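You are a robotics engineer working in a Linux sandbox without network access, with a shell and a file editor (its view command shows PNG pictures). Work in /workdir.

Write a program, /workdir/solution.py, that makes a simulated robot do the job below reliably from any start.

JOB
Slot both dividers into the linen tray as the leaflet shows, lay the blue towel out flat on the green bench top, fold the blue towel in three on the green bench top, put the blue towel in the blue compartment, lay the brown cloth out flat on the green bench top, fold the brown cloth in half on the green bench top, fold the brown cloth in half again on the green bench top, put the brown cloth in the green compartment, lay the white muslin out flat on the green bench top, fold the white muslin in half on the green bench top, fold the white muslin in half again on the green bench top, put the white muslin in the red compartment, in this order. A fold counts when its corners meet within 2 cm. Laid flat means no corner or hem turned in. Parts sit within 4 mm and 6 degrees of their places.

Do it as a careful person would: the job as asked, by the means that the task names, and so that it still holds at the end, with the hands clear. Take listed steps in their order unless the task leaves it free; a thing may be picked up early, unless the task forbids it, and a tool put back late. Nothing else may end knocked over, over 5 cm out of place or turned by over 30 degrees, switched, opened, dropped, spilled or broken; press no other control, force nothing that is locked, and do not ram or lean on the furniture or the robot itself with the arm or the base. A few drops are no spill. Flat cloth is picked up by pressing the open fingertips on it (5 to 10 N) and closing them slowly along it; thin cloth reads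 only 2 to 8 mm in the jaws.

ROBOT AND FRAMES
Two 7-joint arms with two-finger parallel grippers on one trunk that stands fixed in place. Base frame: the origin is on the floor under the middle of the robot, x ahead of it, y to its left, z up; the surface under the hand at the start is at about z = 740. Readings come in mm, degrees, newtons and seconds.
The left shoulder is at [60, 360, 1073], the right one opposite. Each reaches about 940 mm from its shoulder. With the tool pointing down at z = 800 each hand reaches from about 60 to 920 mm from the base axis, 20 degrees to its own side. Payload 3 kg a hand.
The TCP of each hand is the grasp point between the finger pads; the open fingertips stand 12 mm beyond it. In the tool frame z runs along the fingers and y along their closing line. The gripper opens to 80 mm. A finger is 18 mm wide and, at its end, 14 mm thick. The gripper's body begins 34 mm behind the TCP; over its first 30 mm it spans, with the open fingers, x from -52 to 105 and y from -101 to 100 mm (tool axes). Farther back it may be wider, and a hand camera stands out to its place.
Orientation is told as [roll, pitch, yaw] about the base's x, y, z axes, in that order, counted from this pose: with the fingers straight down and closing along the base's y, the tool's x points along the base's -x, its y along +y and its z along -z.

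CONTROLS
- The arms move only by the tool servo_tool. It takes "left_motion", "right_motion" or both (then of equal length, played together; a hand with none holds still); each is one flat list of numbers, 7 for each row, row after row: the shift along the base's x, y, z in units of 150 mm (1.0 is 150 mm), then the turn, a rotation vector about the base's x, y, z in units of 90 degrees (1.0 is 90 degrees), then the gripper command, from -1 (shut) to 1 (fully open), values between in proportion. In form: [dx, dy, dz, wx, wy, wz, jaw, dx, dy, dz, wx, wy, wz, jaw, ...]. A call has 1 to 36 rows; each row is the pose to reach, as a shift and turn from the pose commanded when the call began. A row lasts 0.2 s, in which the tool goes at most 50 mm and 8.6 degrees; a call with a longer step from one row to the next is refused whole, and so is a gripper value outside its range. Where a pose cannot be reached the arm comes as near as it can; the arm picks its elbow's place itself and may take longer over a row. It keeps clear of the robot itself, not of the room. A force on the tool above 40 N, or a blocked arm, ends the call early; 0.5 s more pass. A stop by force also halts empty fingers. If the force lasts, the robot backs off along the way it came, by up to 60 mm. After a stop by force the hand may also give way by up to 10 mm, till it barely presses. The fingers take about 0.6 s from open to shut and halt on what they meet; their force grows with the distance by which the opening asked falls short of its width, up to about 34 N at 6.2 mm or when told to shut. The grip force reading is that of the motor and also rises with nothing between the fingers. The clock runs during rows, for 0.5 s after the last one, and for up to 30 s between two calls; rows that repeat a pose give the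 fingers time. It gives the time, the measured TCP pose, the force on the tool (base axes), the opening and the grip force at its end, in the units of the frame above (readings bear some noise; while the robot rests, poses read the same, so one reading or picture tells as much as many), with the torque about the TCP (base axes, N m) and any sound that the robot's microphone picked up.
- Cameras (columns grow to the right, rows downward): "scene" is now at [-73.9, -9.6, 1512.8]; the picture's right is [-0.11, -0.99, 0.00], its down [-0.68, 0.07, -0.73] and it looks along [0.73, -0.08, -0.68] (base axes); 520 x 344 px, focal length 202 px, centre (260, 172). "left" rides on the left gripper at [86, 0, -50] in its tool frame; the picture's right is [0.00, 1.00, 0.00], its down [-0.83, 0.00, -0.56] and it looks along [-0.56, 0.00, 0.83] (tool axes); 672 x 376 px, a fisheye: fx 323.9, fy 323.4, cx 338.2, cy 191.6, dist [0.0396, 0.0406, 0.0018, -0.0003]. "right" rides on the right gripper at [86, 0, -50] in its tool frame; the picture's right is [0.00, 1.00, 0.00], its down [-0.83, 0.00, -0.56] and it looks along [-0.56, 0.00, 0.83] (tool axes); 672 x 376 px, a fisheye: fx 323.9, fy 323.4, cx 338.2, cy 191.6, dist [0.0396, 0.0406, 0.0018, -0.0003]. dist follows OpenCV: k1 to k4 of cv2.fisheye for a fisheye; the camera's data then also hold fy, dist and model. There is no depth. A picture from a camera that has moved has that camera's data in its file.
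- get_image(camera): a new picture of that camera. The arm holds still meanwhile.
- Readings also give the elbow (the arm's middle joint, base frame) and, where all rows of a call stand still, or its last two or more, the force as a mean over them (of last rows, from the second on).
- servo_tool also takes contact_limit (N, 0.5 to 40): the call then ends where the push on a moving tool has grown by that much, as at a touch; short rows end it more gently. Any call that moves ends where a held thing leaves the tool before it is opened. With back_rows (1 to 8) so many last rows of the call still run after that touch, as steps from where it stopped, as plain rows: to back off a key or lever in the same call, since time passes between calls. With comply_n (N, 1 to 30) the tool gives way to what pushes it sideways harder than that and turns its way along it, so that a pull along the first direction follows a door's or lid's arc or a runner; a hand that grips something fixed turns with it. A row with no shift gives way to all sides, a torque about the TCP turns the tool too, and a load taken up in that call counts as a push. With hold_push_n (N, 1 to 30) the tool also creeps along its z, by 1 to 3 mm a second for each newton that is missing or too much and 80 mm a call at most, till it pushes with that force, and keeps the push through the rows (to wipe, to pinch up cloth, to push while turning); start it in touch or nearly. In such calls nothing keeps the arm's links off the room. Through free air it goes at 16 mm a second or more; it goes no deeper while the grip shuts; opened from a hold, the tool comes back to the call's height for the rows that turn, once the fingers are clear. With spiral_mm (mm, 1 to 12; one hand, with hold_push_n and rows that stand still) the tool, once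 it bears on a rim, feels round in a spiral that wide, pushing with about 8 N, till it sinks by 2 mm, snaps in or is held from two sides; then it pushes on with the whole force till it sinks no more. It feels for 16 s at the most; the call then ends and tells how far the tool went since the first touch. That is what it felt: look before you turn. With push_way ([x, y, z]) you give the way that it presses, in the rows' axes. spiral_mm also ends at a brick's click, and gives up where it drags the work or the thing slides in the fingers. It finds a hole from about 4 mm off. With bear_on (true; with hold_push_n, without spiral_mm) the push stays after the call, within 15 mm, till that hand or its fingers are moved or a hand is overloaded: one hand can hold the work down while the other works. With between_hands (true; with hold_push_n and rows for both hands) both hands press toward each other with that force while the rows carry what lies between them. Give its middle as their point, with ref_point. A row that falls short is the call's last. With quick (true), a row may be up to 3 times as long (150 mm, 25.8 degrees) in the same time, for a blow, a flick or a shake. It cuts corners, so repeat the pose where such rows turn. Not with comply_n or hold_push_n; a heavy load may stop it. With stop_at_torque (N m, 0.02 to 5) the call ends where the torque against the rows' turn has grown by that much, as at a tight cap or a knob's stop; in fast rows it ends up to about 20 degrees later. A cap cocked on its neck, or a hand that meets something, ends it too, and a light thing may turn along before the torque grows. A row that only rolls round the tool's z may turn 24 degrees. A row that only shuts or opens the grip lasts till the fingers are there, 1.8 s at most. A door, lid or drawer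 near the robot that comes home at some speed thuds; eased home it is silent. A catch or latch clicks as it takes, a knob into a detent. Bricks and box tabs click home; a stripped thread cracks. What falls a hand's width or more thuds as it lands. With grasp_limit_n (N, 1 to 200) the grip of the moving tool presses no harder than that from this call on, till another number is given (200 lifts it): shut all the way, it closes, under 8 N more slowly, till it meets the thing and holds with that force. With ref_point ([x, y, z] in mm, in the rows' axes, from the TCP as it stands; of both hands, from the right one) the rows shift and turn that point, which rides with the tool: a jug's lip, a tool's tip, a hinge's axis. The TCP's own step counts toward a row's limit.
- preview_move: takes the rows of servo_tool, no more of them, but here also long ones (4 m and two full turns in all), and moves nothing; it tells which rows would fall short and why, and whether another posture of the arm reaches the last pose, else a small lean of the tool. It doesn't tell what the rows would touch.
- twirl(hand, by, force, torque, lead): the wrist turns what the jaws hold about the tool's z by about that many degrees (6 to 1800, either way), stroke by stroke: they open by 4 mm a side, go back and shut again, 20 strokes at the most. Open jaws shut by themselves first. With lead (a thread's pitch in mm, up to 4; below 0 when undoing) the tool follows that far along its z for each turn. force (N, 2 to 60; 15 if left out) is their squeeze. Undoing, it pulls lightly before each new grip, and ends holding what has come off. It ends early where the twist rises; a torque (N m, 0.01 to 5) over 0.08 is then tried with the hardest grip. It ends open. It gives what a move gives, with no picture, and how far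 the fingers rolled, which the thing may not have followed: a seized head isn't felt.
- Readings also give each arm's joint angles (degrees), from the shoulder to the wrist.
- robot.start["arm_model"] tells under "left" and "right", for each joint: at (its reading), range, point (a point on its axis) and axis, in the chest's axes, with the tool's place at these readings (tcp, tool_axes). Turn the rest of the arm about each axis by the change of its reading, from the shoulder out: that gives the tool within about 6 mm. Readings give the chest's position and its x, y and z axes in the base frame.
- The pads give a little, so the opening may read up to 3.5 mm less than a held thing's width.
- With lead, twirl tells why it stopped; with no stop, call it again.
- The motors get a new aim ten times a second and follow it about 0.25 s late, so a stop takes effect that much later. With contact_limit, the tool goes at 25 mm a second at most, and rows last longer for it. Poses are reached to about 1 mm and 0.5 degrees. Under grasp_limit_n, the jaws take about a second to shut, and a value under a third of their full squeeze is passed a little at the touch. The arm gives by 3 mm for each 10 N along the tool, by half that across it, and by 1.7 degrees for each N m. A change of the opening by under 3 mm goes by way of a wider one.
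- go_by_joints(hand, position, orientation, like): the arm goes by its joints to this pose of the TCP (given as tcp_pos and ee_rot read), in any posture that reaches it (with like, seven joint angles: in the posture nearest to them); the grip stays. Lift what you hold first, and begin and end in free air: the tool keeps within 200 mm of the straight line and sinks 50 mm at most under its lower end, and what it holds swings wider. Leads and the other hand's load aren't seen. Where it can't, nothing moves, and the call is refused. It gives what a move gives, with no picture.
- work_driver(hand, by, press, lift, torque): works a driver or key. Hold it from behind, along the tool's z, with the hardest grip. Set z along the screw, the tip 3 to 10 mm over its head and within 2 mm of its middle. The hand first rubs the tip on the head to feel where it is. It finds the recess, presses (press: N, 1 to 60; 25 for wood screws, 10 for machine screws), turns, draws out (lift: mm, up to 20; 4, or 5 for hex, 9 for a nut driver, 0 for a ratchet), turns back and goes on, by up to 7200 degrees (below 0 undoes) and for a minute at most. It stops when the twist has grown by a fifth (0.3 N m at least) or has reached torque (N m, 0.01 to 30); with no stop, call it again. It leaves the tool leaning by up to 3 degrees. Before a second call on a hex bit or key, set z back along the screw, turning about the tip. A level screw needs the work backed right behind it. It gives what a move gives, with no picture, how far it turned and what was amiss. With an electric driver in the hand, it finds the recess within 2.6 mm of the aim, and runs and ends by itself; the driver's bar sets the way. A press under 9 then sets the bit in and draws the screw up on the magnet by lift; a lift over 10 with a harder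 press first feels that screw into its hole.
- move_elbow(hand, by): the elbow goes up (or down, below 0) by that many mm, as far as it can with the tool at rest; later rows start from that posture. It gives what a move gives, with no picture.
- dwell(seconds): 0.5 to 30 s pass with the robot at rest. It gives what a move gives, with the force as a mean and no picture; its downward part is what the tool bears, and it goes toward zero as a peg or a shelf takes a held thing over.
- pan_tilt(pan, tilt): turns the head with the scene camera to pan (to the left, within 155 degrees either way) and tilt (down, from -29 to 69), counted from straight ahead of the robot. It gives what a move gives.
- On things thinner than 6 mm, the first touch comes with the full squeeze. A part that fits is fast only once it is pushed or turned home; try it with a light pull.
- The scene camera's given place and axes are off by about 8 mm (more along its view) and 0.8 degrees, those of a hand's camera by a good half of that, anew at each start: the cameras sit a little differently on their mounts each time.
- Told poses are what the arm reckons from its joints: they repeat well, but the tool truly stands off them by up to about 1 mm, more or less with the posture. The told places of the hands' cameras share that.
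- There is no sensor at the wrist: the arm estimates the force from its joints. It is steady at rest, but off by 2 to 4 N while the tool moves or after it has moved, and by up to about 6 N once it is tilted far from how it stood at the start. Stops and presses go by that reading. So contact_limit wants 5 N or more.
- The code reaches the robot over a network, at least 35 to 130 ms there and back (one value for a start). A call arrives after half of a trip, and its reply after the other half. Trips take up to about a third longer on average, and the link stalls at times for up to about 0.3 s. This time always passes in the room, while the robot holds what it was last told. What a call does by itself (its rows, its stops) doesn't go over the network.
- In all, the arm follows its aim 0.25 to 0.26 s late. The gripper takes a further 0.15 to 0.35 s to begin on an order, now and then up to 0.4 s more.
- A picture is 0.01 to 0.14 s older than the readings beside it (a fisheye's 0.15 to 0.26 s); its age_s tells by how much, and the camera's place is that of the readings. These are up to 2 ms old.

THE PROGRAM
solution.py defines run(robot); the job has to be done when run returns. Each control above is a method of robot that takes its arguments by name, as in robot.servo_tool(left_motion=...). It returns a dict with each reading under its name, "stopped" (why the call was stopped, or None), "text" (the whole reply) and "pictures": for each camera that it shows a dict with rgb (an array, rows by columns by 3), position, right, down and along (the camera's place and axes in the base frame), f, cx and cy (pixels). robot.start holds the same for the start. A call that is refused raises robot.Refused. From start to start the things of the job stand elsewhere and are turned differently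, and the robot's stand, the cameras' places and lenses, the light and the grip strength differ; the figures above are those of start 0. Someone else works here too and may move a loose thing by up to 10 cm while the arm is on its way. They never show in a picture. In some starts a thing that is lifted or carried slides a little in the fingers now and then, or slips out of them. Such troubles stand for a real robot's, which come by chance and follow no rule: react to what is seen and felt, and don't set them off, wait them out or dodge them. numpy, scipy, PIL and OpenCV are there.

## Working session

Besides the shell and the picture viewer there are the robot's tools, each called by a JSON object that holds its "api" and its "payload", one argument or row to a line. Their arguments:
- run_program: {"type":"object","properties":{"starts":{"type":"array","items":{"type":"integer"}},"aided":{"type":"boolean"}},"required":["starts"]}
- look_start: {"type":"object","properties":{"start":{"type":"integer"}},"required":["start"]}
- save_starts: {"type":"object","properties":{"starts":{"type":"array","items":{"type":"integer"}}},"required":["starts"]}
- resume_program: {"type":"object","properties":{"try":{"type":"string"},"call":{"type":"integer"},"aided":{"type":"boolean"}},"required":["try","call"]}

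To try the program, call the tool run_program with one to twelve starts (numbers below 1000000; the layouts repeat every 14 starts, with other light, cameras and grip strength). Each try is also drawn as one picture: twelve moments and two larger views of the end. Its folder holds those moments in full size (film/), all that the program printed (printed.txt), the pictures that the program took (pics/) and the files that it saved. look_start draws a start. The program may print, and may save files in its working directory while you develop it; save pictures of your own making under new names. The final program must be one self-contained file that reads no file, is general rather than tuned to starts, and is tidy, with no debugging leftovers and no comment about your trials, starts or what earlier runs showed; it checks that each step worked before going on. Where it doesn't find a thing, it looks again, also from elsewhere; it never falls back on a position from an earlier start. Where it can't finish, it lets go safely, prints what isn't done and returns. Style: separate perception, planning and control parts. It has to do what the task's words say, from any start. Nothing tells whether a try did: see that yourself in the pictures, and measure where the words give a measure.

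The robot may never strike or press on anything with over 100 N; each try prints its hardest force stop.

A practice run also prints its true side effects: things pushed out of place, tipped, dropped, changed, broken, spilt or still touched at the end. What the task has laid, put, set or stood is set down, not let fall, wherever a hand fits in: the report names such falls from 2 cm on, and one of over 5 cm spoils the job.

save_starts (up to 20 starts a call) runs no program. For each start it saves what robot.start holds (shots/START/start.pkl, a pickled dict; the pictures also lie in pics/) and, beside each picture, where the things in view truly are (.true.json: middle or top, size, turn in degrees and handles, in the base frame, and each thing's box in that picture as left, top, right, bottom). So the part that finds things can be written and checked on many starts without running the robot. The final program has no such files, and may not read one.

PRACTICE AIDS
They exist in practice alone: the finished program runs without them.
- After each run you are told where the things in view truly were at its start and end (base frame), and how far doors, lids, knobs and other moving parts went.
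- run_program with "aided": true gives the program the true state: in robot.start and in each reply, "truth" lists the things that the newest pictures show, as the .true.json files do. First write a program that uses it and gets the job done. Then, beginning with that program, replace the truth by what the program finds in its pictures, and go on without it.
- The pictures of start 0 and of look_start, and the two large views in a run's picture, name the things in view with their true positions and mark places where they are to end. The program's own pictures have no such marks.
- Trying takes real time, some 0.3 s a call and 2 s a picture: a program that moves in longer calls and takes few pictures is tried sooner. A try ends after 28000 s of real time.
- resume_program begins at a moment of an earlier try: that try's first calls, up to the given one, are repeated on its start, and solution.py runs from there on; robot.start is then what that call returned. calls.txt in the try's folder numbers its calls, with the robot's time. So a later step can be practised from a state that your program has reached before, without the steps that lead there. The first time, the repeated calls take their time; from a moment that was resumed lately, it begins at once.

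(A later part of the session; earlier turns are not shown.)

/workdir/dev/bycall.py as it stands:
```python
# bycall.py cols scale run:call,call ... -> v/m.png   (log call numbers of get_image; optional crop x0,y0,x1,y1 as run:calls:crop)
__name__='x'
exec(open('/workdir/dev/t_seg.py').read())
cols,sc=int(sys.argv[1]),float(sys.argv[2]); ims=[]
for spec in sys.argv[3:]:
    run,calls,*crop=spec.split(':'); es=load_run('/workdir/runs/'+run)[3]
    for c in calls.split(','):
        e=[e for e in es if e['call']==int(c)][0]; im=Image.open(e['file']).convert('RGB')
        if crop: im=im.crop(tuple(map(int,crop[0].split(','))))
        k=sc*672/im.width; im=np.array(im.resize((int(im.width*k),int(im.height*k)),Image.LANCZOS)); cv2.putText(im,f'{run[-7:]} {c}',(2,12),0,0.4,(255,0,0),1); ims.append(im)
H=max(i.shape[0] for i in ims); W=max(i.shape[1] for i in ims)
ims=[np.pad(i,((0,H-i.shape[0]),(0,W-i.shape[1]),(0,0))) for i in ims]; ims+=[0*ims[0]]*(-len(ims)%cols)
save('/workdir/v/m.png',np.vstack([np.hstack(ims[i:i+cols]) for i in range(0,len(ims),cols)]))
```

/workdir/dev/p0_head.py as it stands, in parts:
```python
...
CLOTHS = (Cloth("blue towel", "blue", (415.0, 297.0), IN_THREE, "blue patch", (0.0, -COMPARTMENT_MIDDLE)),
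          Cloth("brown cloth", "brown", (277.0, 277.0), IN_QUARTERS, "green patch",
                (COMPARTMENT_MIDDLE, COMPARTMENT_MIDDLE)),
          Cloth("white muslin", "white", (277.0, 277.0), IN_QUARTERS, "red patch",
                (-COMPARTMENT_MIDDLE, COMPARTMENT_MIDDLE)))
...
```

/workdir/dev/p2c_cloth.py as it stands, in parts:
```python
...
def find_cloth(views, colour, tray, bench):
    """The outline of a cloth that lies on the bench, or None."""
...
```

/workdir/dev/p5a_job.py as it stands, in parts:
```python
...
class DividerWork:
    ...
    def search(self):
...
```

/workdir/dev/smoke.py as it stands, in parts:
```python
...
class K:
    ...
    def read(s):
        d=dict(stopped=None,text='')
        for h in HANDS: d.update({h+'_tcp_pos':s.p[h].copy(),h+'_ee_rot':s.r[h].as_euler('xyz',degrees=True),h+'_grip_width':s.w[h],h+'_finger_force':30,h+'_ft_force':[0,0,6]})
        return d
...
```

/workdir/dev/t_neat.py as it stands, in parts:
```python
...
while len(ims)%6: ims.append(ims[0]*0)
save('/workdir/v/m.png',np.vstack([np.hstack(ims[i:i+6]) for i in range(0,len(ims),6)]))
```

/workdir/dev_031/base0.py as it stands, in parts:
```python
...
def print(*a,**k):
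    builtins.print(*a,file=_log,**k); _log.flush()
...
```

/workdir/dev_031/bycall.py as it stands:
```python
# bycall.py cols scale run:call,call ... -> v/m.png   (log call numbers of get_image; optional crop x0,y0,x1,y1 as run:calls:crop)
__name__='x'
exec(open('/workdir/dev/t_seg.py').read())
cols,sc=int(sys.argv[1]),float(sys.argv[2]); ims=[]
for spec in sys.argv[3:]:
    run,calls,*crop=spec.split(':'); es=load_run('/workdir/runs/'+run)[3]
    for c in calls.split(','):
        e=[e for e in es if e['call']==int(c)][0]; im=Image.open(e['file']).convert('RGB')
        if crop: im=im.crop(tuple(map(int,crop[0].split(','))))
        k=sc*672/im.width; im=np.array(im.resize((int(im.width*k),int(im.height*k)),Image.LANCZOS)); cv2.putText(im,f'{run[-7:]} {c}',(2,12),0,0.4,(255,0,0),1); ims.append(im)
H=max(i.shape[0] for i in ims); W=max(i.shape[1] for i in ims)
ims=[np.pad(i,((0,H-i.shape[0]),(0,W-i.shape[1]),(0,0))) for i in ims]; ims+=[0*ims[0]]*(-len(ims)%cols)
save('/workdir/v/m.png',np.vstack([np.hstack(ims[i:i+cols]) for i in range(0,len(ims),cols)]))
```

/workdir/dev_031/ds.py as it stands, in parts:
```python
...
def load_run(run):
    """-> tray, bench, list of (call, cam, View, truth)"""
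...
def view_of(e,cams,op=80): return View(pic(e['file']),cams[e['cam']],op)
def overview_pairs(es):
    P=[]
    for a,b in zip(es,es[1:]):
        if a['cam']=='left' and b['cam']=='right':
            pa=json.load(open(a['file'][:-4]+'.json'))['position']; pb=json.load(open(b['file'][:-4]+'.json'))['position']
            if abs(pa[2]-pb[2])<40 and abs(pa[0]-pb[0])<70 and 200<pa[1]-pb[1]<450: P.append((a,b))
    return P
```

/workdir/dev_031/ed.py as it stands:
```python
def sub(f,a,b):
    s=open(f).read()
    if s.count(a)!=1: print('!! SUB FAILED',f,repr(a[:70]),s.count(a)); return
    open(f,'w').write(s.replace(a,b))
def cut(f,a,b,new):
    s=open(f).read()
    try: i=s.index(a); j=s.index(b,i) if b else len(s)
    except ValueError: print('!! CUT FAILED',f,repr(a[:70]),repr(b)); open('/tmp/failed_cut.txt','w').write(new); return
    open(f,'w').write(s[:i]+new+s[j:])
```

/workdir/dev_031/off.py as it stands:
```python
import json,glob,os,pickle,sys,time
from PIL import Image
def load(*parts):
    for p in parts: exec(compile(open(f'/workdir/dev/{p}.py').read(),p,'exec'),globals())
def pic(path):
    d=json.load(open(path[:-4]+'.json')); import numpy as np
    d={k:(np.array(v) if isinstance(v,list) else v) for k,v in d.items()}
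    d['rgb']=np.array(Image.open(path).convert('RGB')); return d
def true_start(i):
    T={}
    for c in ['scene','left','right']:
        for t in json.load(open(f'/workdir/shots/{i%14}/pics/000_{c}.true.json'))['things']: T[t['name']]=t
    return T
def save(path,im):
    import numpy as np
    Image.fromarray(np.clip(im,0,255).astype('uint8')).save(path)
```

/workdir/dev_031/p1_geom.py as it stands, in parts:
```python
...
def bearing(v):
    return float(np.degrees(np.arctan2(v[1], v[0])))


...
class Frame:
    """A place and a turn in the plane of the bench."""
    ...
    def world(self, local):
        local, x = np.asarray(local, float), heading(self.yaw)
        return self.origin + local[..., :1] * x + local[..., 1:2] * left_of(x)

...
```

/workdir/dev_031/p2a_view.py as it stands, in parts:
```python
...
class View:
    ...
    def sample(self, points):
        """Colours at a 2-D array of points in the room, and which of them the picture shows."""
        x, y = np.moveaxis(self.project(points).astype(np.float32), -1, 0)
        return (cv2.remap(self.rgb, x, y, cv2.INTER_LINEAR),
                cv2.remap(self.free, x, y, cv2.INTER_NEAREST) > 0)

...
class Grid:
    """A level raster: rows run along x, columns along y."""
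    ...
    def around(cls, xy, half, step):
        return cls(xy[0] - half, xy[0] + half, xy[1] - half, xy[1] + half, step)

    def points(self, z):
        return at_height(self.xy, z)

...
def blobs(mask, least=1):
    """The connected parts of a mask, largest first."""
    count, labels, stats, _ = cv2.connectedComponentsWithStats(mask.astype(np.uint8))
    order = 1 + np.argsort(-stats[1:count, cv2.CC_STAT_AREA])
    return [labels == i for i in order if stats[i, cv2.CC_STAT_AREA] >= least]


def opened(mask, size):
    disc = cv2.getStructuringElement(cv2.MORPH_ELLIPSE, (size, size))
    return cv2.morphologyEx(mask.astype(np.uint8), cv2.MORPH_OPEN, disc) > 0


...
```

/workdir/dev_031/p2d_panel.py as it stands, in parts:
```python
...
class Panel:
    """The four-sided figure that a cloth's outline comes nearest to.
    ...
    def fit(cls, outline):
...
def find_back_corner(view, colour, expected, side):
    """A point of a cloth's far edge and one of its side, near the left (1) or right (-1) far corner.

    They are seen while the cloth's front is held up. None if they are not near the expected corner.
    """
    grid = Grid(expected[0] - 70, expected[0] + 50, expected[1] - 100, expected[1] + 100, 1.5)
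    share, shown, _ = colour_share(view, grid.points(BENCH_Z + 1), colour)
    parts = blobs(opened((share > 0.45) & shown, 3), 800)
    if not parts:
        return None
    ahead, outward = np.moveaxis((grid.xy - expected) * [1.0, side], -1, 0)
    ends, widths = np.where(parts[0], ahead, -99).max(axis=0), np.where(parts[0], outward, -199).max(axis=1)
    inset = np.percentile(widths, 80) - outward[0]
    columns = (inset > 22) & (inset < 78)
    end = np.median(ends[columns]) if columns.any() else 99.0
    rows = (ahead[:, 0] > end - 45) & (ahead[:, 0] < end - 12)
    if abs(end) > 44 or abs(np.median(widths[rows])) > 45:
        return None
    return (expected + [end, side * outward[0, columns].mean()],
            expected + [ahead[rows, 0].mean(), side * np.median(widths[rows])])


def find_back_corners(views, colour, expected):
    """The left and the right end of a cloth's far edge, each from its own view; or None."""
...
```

```bash
cd /workdir; cat > dev/t_chk.py <<'EOF'
exec(open('/workdir/dev/ds.py').read())
load(*[os.path.basename(f)[:-3] for f in sorted(glob.glob('/workdir/dev/p[0-4]*.py'))])
import re,ast
np.set_printoptions(precision=0,suppress=True,linewidth=200)
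def log(*a): pass
def gather(d):
    out=[]
    if not os.path.exists(d+'/cal.pkl'): return out
    tray,bench,cams,es=load_run(d); nf=0; P={b['call']:(a,b) for a,b in overview_pairs(es)}
    for l in open(d+'/log.txt'):
        if l.startswith('   .') or not l.startswith('['): continue
        n=int(l[1:].split()[0])
        if '] tray Frame' in l: m=re.search(r'array\(\[(.*?),(.*?)\]\), yaw=np.float64\((.*?)\)',l); tray=Frame(np.array([float(m[1]),float(m[2])]),float(m[3]))
        if 'LOOK' in l: cloth=[c for c in CLOTHS if 'LOOK '+c.colour in l][0]
        if '] FLAT' in l: nf=-1
        if '] FLAT' in l or '] FOLDED' in l:
            nf+=1; n=max(k for k in P if k<=n); V=[view_of(e,cams) for e in P[n]]; o=find_cloth(V,cloth.colour,tray,bench)
            K=np.array(P[n][1]['truth'].get(cloth.name,P[n][0]['truth'].get(cloth.name))['own_corners'])
            g=Grid.around(o.middle,230 if nf==0 else 170,1.0); im=[v.sample(g.points(743))[0].astype(np.uint8) for v in V]
            out.append(dict(run=d.split('/')[-1],call=n,colour=cloth.colour,nf=nf,K=K,rim=o.rim,area=o.area,corners=Panel.fit(o).corners,gaps=Panel.fit(o).gaps,wavy=Panel.fit(o).waviness,first=g.first,im=im,open=P[n][1]['truth'].get(cloth.name,{}).get('lies_open')))
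    return out
if __name__=='__main__':
    from multiprocessing import Pool
    for run in sys.argv[1:]:
        with Pool(8) as p: R=sum(p.map(gather,sorted(glob.glob(f'/workdir/runs/{run}_start*'))),[])
        pickle.dump(R,open(f'/workdir/v/chk_{run}.pkl','wb')); print(run,len(R))
EOF
nproc; time python3 dev/t_chk.py 031 032
cat > dev/t_chk2.py <<'EOF'
import pickle,sys,numpy as np,itertools,cv2
np.set_printoptions(precision=0,suppress=True,linewidth=200)
R=sum([pickle.load(open(f'/workdir/v/chk_{r}.pkl','rb')) for r in sys.argv[2:]],[])
def err(r):
    K=r['K'][:,:2]; d=lambda i,j:np.linalg.norm(K[i]-K[j])
    if r['colour']=='blue':
        s=min(([d(0,1),d(2,3)],[d(1,2),d(3,0)]),key=sum); return max(abs(x-137) for x in s)
    if r['nf']==1: return max(min(([d(0,1),d(2,3)],[d(1,2),d(3,0)]),key=sum))
    return max(d(i,j) for i,j in itertools.combinations(range(4),2))
for key in sys.argv[1].split(','):
    print('==',key)
    for r in sorted([r for r in R if ('b' if r['colour']=='blue' else 's')+str(r['nf'])==key],key=err):
        c=r['corners']; s=np.linalg.norm(np.roll(c,-1,0)-c,axis=1); box=np.sort(cv2.minAreaRect(r['rim'].astype(np.float32))[1])
        print(r['run'][1:].replace('_start','_'),r['call'],'E%2.0f'%err(r),'sides',s,'box',box,'sqA %.0f'%np.sqrt(r['area']),'gap %.0f'%r['gaps'].max(),'wav %.0f'%r['wavy'],'z%.0f'%(r['K'][:,2].max()-741))
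EOF
python3 dev/t_chk2.py s1,s2,b1,b2 031 032 | sed 's/\.\([] ]\)/\1/g; s/  */ /g'
```

```text
2
031 68
032 42
== s1
32_1 437 E 2 sides [277 139 277 139] box [141 277] sqA 197 gap 5 wav 2 z4
32_12 530 E 4 sides [279 139 279 139] box [139 281] sqA 197 gap 5 wav 2 z0
32_1 566 E 6 sides [280 142 276 138] box [142 280] sqA 197 gap 7 wav 6 z13
32_10 327 E 6 sides [281 138 272 137] box [141 280] sqA 196 gap 5 wav 2 z10
31_0 509 E 7 sides [282 142 279 138] box [142 283] sqA 198 gap 5 wav 2 z1
32_11 534 E 7 sides [280 142 277 141] box [143 281] sqA 199 gap 6 wav 2 z3
31_9 307 E 9 sides [280 135 273 138] box [139 280] sqA 194 gap 7 wav 2 z9
32_11 352 E 9 sides [273 131 276 138] box [138 277] sqA 193 gap 3 wav 2 z1
31_8 459 E 9 sides [275 140 278 137] box [141 281] sqA 196 gap 5 wav 3 z14
31_9 453 E 9 sides [282 137 275 138] box [137 281] sqA 195 gap 8 wav 2 z13
31_10 442 E11 sides [277 134 266 138] box [139 277] sqA 193 gap 5 wav 3 z15
32_10 488 E11 sides [279 141 279 138] box [143 283] sqA 198 gap 6 wav 3 z1
31_6 474 E14 sides [277 144 277 140] box [143 277] sqA 198 gap 8 wav 3 z2
32_12 370 E14 sides [276 136 275 130] box [139 278] sqA 193 gap 4 wav 6 z13
32_6 414 E15 sides [279 141 272 135] box [141 277] sqA 195 gap 6 wav 2 z0
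31_7 468 E16 sides [277 140 271 134] box [142 278] sqA 194 gap 7 wav 4 z5
31_6 333 E16 sides [277 139 268 135] box [140 277] sqA 193 gap 7 wav 4 z15
31_2 372 E18 sides [284 139 273 142] box [141 283] sqA 197 gap 11 wav 7 z15
31_8 304 E18 sides [273 142 274 130] box [141 280] sqA 193 gap 9 wav 5 z8
31_0 370 E21 sides [280 133 272 143] box [141 281] sqA 195 gap 7 wav 5 z9
31_1 337 E21 sides [277 136 272 139] box [141 279] sqA 194 gap 13 wav 10 z29
31_5 481 E27 sides [275 149 270 142] box [149 276] sqA 200 gap 6 wav 3 z9
== s2
31_9 486 E 9 sides [143 141 136 139] box [142 142] sqA 140 gap 6 wav 2 z7
31_8 485 E 9 sides [142 142 139 142] box [143 147] sqA 142 gap 5 wav 3 z10
32_1 471 E 9 sides [139 141 139 141] box [139 141] sqA 140 gap 6 wav 2 z4
31_9 340 E10 sides [142 137 139 138] box [140 143] sqA 139 gap 5 wav 1 z6
32_1 592 E11 sides [145 138 134 144] box [144 144] sqA 141 gap 7 wav 2 z5
32_10 362 E13 sides [138 141 145 139] box [141 143] sqA 141 gap 10 wav 1 z6
32_12 564 E15 sides [144 143 142 143] box [145 146] sqA 143 gap 11 wav 2 z8
31_10 476 E17 sides [142 141 139 137] box [142 143] sqA 140 gap 11 wav 1 z16
32_11 386 E17 sides [139 142 140 139] box [141 143] sqA 140 gap 11 wav 2 z2
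31_6 367 E17 sides [138 138 131 140] box [137 139] sqA 137 gap 4 wav 2 z6
32_10 522 E18 sides [144 145 138 141] box [145 147] sqA 141 gap 14 wav 4 z5
31_0 403 E21 sides [137 141 138 138] box [141 143] sqA 139 gap 7 wav 4 z6
32_11 569 E24 sides [144 148 152 143] box [150 151] sqA 146 gap 14 wav 9 z3
31_8 337 E25 sides [144 137 149 139] box [143 149] sqA 142 gap 9 wav 4 z7
31_7 501 E25 sides [132 136 142 138] box [139 143] sqA 137 gap 8 wav 4 z5
32_6 449 E31 sides [135 140 154 147] box [145 151] sqA 143 gap 20 wav 16 z11
31_1 370 E31 sides [141 144 145 146] box [146 151] sqA 144 gap 9 wav 7 z3
31_6 508 E31 sides [141 140 158 146] box [146 155] sqA 145 gap 16 wav 11 z1
31_2 406 E33 sides [145 136 157 139] box [141 158] sqA 144 gap 14 wav 8 z3
32_12 405 E35 sides [137 146 151 132] box [145 149] sqA 141 gap 20 wav 15 z8
== b1
32_6 203 E 4 sides [301 273 291 276] box [277 299] sqA 285 gap 5 wav 3 z6
31_10 193 E 4 sides [302 271 290 274] box [275 299] sqA 284 gap 6 wav 3 z6
31_0 185 E 5 sides [303 272 284 271] box [275 299] sqA 282 gap 15 wav 11 z18
31_7 270 E 5 sides [296 274 290 273] box [276 299] sqA 284 gap 4 wav 2 z14
31_1 135 E 5 sides [300 272 287 274] box [279 298] sqA 284 gap 7 wav 3 z7
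31_6 137 E 6 sides [296 273 288 274] box [279 297] sqA 283 gap 8 wav 4 z14
32_11 197 E 7 sides [300 271 285 274] box [277 299] sqA 283 gap 6 wav 5 z16
31_2 173 E 9 sides [308 275 281 264] box [276 306] sqA 282 gap 7 wav 4 z12
32_10 155 E10 sides [302 269 292 275] box [277 301] sqA 285 gap 5 wav 3 z6
31_11 151 E13 sides [296 274 287 270] box [275 297] sqA 282 gap 12 wav 10 z8
31_5 184 E15 sides [302 272 284 268] box [273 299] sqA 282 gap 6 wav 3 z22
31_8 143 E18 sides [301 274 288 273] box [278 306] sqA 285 gap 5 wav 4 z12
32_1 257 E23 sides [299 272 290 272] box [275 299] sqA 283 gap 12 wav 5 z26
31_9 153 E23 sides [299 273 288 269] box [275 299] sqA 282 gap 11 wav 6 z10
32_12 205 E34 sides [305 267 288 290] box [287 311] sqA 288 gap 9 wav 11 z15
== b2
32_6 229 E 2 sides [300 145 297 142] box [147 300] sqA 207 gap 5 wav 2 z6
31_1 160 E 3 sides [297 144 297 141] box [145 297] sqA 206 gap 5 wav 2 z2
32_10 182 E 5 sides [299 141 299 143] box [145 302] sqA 207 gap 6 wav 2 z4
31_6 163 E 6 sides [295 141 298 141] box [145 298] sqA 205 gap 6 wav 2 z2
31_5 210 E 7 sides [299 140 297 142] box [145 301] sqA 205 gap 6 wav 3 z8
32_11 223 E 7 sides [301 139 293 143] box [145 299] sqA 205 gap 7 wav 2 z6
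31_10 219 E 7 sides [299 142 302 140] box [144 303] sqA 206 gap 11 wav 2 z10
31_7 295 E 9 sides [298 137 296 140] box [141 300] sqA 204 gap 5 wav 1 z2
31_2 199 E16 sides [303 140 303 131] box [141 305] sqA 203 gap 9 wav 4 z9
31_0 211 E17 sides [299 131 299 145] box [143 301] sqA 202 gap 11 wav 7 z12
31_8 169 E19 sides [302 141 301 133] box [142 304] sqA 204 gap 5 wav 2 z11
31_11 177 E19 sides [298 144 294 131] box [143 299] sqA 202 gap 9 wav 2 z4
32_1 283 E23 sides [305 142 297 130] box [140 305] sqA 203 gap 8 wav 2 z8
32_12 231 E27 sides [312 145 295 143] box [147 310] sqA 209 gap 15 wav 12 z6
31_9 178 E27 sides [297 144 300 128] box [141 299] sqA 202 gap 7 wav 2 z8
real	0m8.920s
user	0m15.115s
sys	0m1.753s
```

```bash
cd /workdir; cat > dev/t_chk3.py <<'EOF'
import pickle,sys,numpy as np,cv2
from PIL import Image
R=sum([pickle.load(open(f,'rb')) for f in sorted(__import__('glob').glob('/workdir/v/chk_*.pkl'))],[])
cols=[]; S=int(sys.argv[1])
for spec in sys.argv[2:]:
    run,col,*nfs=spec.split(':'); rs=[r for r in R if r['run']=='0'+run.replace('_','_start') and r['colour'].startswith(col) and (not nfs or str(r['nf']) in nfs[0])]; ims=[]
    for r in rs[:3]:
        im=r['im'][0].astype(float); m=np.median(im[im.shape[0]//2-30:im.shape[0]//2+30,im.shape[1]//2-30:im.shape[1]//2+30].mean(-1)); im=np.clip((im-m)*1.8+130,0,255).astype(np.uint8)
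        k=S/im.shape[0]; im=cv2.resize(im,(S,S),interpolation=cv2.INTER_AREA)[::-1,::-1].copy()
        for i,p in enumerate(r['K']):
            c=(S-(p[:2]-r['first'])*k)[::-1].astype(int); cv2.circle(im,tuple(map(int,c)),2,(255,0,0),-1); cv2.putText(im,f'{i}:{p[2]-741:.0f}',(int(c[0])+3,int(c[1])+(12 if i%2 else -3)),0,.35,(255,255,0),1)
        cv2.putText(im,f"{run} {r['call']}",(2,10),0,.35,(0,0,0),1); ims.append(im)
    cols.append(ims)
n=max(map(len,cols)); Image.fromarray(np.hstack([np.vstack(c+[0*c[0]]*(n-len(c))) for c in cols])).save('/workdir/v/m.png')
EOF
python3 dev/t_chk3.py 250 32_1:bl 32_12:bl 31_9:bl 31_11:bl 31_8:bl 31_0:bl 31_2:bl
```

```text
(no output)
```

View /workdir/v/m.png

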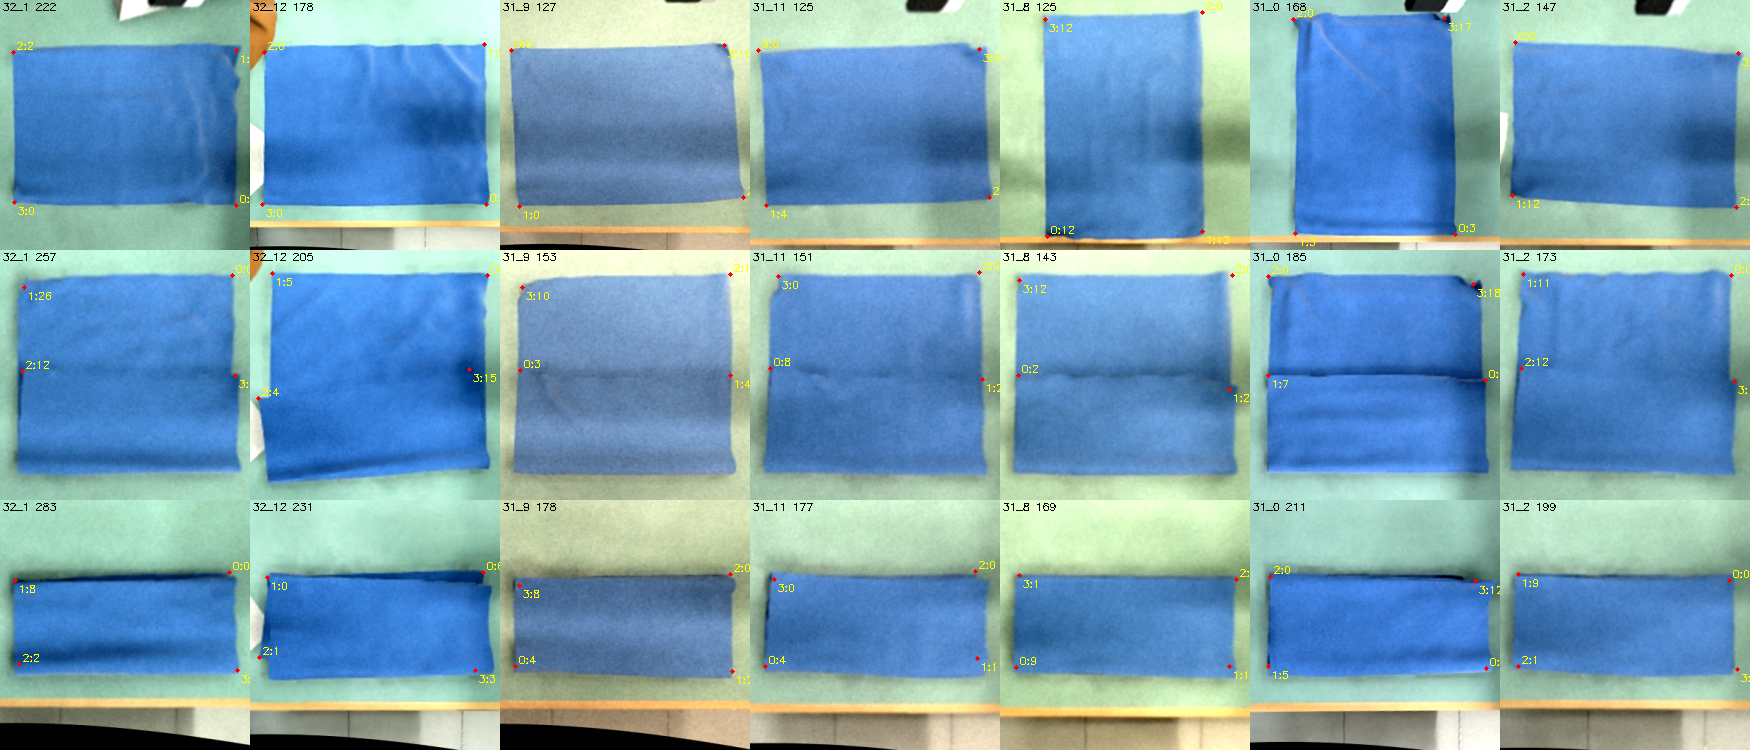

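```bash
cd /workdir; grep -h "\] back" runs/032_start12/log.txt runs/032_start1/log.txt | cut -c1-230 | sed -n '1p;7p'; for s in 12 1; do n=$(grep -m1 "\] back" runs/032_start$s/log.txt | cut -c2-4 | tr -d ' '); echo -n "032_start$s:$((n-1)),$n "; done > /tmp/a; python3 dev/bycall.py 4 0.62 $(cat /tmp/a)
cat > /tmp/t.py <<'EOF'
import re,sys,glob,numpy as np,ast
np.set_printoptions(precision=0,suppress=True,linewidth=220)
def K(l): return np.array(ast.literal_eval(re.search(r'\((\[\[.*?\]\]),',l).group(1)),float)
rows={}
for d in sorted(glob.glob('/workdir/runs/03[12]_start*')):
    for l in open(d+'/log.txt'):
        if 'FLAT' in l: nf=0
        if 'LOOK' in l: col=l.split('LOOK ')[1].split()[0]
        if '] clamped' in l: c=K(l)
        if '] back ' in l:
            nf+=1; b=K(l); m=re.search(r'back \[([^\]]*)\] (None|\[\[.*?\]\])',l); seen=ast.literal_eval(m.group(2))
            st=np.argsort(b[:,0])[2:]; st=st[np.argsort(-b[st,1])]
            yaw=float(l.split()[-1]) if re.match(r'-?\d',l.split()[-1]) else 0
            if seen is None: rows.setdefault((col=='blue',nf),[]).append('None'); continue
            s=np.array(seen); sy=np.degrees(np.arctan2(s[1,0]-s[0,0],s[0,1]-s[1,1])); ty=np.degrees(np.arctan2(b[st[1],0]-b[st[0],0],b[st[0],1]-b[st[1],1]))
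            if col!='blue' and nf==2: rows.setdefault((False,2),[]).append('%s(dx%.0f dy%.0f z%.0f s%.0f p%.0f)'%(d[-10:].replace('start','').split('3')[-1],s[1,0]-b[st,0].mean(),s[1,1]-b[st,1].mean(),b[st,2].max()-741,sy,yaw))
            else: rows.setdefault((col=='blue',nf),[]).append('s%.0f/t%.0f/p%.0f'%(sy,ty,yaw))
for k,v in rows.items(): print(k,' '.join(v))
EOF
python3 /tmp/t.py
```

```text
[198   339s w  774] back [861.4 -39.5] [[814.9, 102.9], [875.1, -179.5]] ([[853, -192, 747], [863, 102, 746], [621, 118, 819], [617, -175, 830]], 0.72, 830.0) -2.411229329729238
[250   457s w 1002] back [861.4  -4. ] [[857.5, 144.8], [855.8, -141.7]] ([[854, -144, 741], [837, 139, 767], [619, 142, 832], [618, -148, 829]], 0.69, 832.0) -0.9987935771788383Traceback (most recent call last):
  File "/tmp/t.py", line 13, in <module>
    yaw=float(l.split()[-1]) if re.match(r'-?\d',l.split()[-1]) else 0
        ~~~~~^^^^^^^^^^^^^^^
ValueError: could not convert string to float: '826.0)'
```

View /workdir/v/m.png

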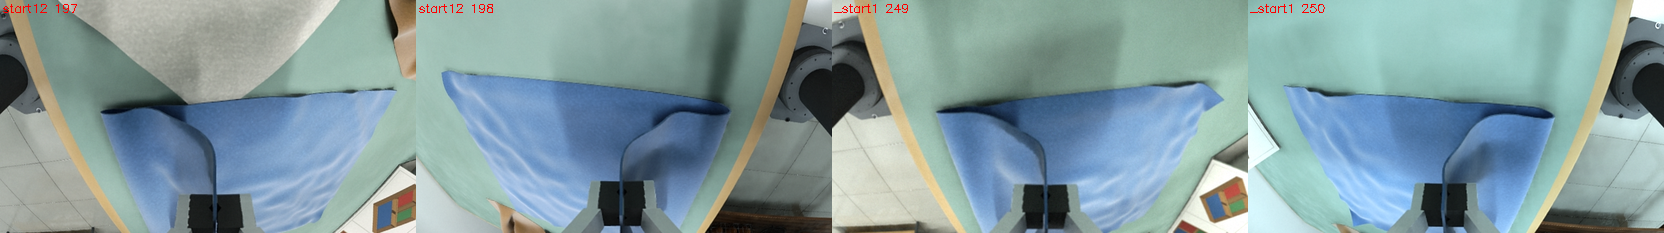

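```bash
cd /workdir; cat > dev/t_back2.py <<'EOF'
exec(open('/workdir/dev/ds.py').read())
load(*[os.path.basename(f)[:-3] for f in sorted(glob.glob('/workdir/dev/p[0-4]*.py'))])
import re,ast
def log(*a): pass
def K(l): return np.array(ast.literal_eval(re.search(r'\((\[\[.*?\]\]),',l).group(1)),float)
rows={}
for run in sys.argv[1:]:
  for d in sorted(glob.glob(f'/workdir/runs/{run}_start*')):
    if 'back' not in open(d+'/log.txt').read(): continue
    tray,bench,cams,es=load_run(d); E={e['call']:e for e in es}
    for l in open(d+'/log.txt'):
        if 'FLAT' in l: nf=0
        if 'LOOK' in l: col=l.split('LOOK ')[1].split()[0]
        if '] back ' in l:
            nf+=1; n=int(l[1:].split()[0]); b=K(l); mid=np.array(re.search(r'back \[([^\]]*)\]',l).group(1).split(),float)
            yaw=float(l.split()[-1]) if l.strip()[-1]!=')' else 0.
            w=297 if col=='blue' else 277 if nf==1 else 139
            ex=Frame(mid,yaw/2).world([[0,w/2],[0,-w/2]]); s=find_back_corners([view_of(E[k],cams,2) for k in (n-1,n)],col,ex)
            st=np.argsort(b[:,0])[2:]; st=st[np.argsort(-b[st,1])]; key=('b' if col=='blue' else 's')+str(nf); tag=d.split('/')[-1][2:].replace('_start','_')
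            if s is None: rows.setdefault(key,[]).append(tag+':None'); continue
            if key=='s2': e=s[1]-b[st,:2].mean(0); rows.setdefault(key,[]).append('%s:%.0f,%.0f(s%.0f p%.0f z%.0f)'%(tag,*e,bearing(s[0]-s[1])-90,yaw,b[st,2].max()-741))
            else: e=s-b[st,:2]; rows.setdefault(key,[]).append('%s:%.0f,%.0f|%.0f'%(tag,*e[:,0],e[:,1].mean()))
for k,v in sorted(rows.items()): print(k,' '.join(v))
EOF
python3 dev/t_back2.py 031 032
cd dev; cat > /tmp/x.py <<'EOF'
from ed import *
sub('p2c_cloth.py',"    parts = blobs(opened((share > 0.45) & shown, 3), 800)","    parts = blobs(opened((share > 0.45) & shown, 3), 800)") if 0 else None
sub('p2d_panel.py',"parts = blobs(opened((share > 0.45) & shown, 3), 800)","parts = blobs(~opened(~opened((share > 0.45) & shown, 3), 11), 800)")
EOF
PYTHONPATH=. python3 /tmp/x.py; cd ..; echo;  python3 dev/t_back2.py 031 032
```

```text
b1 1_0:5,20|-8 1_1:-5,-3|1 1_10:-3,1|-2 1_11:10,-5|1 1_2:7,-7|-2 1_5:17,-5|-0 1_6:-1,-3|-0 1_7:-1,6|0 1_8:9,-2|-1 1_9:13,-1|2 2_1:20,2|4 2_10:-6,0|2 2_11:-2,7|2 2_12:-48,22|7 2_6:-0,-3|-1
b2 1_0:7,12|-10 1_1:-2,0|1 1_10:1,1|-4 1_11:13,-5|1 1_2:3,4|-0 1_5:17,-3|0 1_6:1,-2|-1 1_7:-1,2|-0 1_8:8,-0|-0 1_9:12,-0|2 2_1:14,3|4 2_10:-2,-1|-0 2_11:2,0|1 2_12:2,10|-0 2_6:1,-1|0
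s1 1_0:-5,-0|1 1_0:3,3|0 1_1:-0,2|-0 1_10:10,3|4 1_11:3,-2|1 1_2:4,3|-1 1_5:1,3|0 1_6:1,7|-4 1_6:-1,3|0 1_7:-4,6|2 1_8:4,3|-0 1_8:1,2|0 1_9:18,5|6 1_9:2,-1|1 2_1:0,-1|1 2_1:3,3|1 2_10:-1,-1|0 2_10:0,-1|-1 2_11:2,2|-2 2_11:-1,-3|-0 2_12:6,-4|-3 2_12:-1,1|-1 2_6:6,1|-1
s2 1_0:4,-6(s3 p0 z7) 1_0:8,2(s5 p0 z0) 1_1:13,3(s10 p0 z4) 1_10:-8,-13(s-6 p0 z11) 1_2:-3,-13(s-9 p0 z3) 1_5:20,0(s12 p0 z9) 1_6:3,-5(s0 p0 z3) 1_6:-3,-11(s-10 p0 z1) 1_7:5,2(s0 p0 z1) 1_8:7,0(s4 p0 z7) 1_8:13,-1(s6 p0 z6) 1_9:-5,-2(s-7 p0 z8) 1_9:7,-4(s0 p0 z10) 2_1:6,4(s2 p0 z4) 2_1:18,13(s12 p2 z12) 2_10:0,-2(s-2 p-0 z9) 2_10:3,-7(s-2 p1 z0) 2_11:-6,-4(s-5 p-0 z1) 2_11:1,-1(s-1 p3 z2) 2_12:16,-0(s3 p0 z10) 2_12:1,-1(s-3 p1 z0) 2_6:6,-3(s5 p1 z0)

b1 1_0:4,22|-7 1_1:-5,-1|1 1_10:-3,1|-2 1_11:10,-5|1 1_2:6,-5|-2 1_5:17,-5|-0 1_6:-1,-3|-0 1_7:-1,6|0 1_8:9,-0|-1 1_9:13,-1|2 2_1:20,2|4 2_10:-4,-0|1 2_11:-2,7|2 2_12:2,14|0 2_6:-0,-3|-1
b2 1_0:7,12|-10 1_1:-2,0|1 1_10:1,1|-4 1_11:13,-5|1 1_2:3,4|-0 1_5:17,-3|0 1_6:1,-2|-1 1_7:-1,2|-0 1_8:8,-0|-0 1_9:12,-0|2 2_1:14,3|4 2_10:-2,-1|-0 2_11:2,0|1 2_12:2,10|-0 2_6:1,-1|0
s1 1_0:-5,-0|1 1_0:3,3|0 1_1:-0,2|-0 1_10:10,3|4 1_11:3,-2|1 1_2:4,3|-1 1_5:1,3|0 1_6:1,7|-4 1_6:-1,3|0 1_7:-4,6|2 1_8:4,3|-0 1_8:1,2|0 1_9:18,5|6 1_9:2,-1|1 2_1:0,-1|1 2_1:3,3|1 2_10:-1,-1|0 2_10:0,-1|-1 2_11:2,2|-2 2_11:-1,-3|-0 2_12:6,-4|-3 2_12:-1,1|-1 2_6:6,1|-1
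s2 1_0:8,-4(s5 p0 z7) 1_0:8,2(s5 p0 z0) 1_1:13,3(s10 p0 z4) 1_10:-8,-13(s-6 p0 z11) 1_2:-3,-13(s-9 p0 z3) 1_5:20,0(s12 p0 z9) 1_6:1,-6(s-3 p0 z3) 1_6:-3,-11(s-10 p0 z1) 1_7:5,2(s0 p0 z1) 1_8:7,0(s4 p0 z7) 1_8:16,1(s8 p0 z6) 1_9:-5,-2(s-7 p0 z8) 1_9:7,-4(s0 p0 z10) 2_1:6,4(s2 p0 z4) 2_1:18,13(s12 p2 z12) 2_10:0,-2(s-2 p-0 z9) 2_10:3,-7(s-2 p1 z0) 2_11:-6,-4(s-5 p-0 z1) 2_11:1,-1(s-1 p3 z2) 2_12:16,-0(s3 p0 z10) 2_12:1,-1(s-3 p1 z0) 2_6:3,-4(s1 p1 z0)
```

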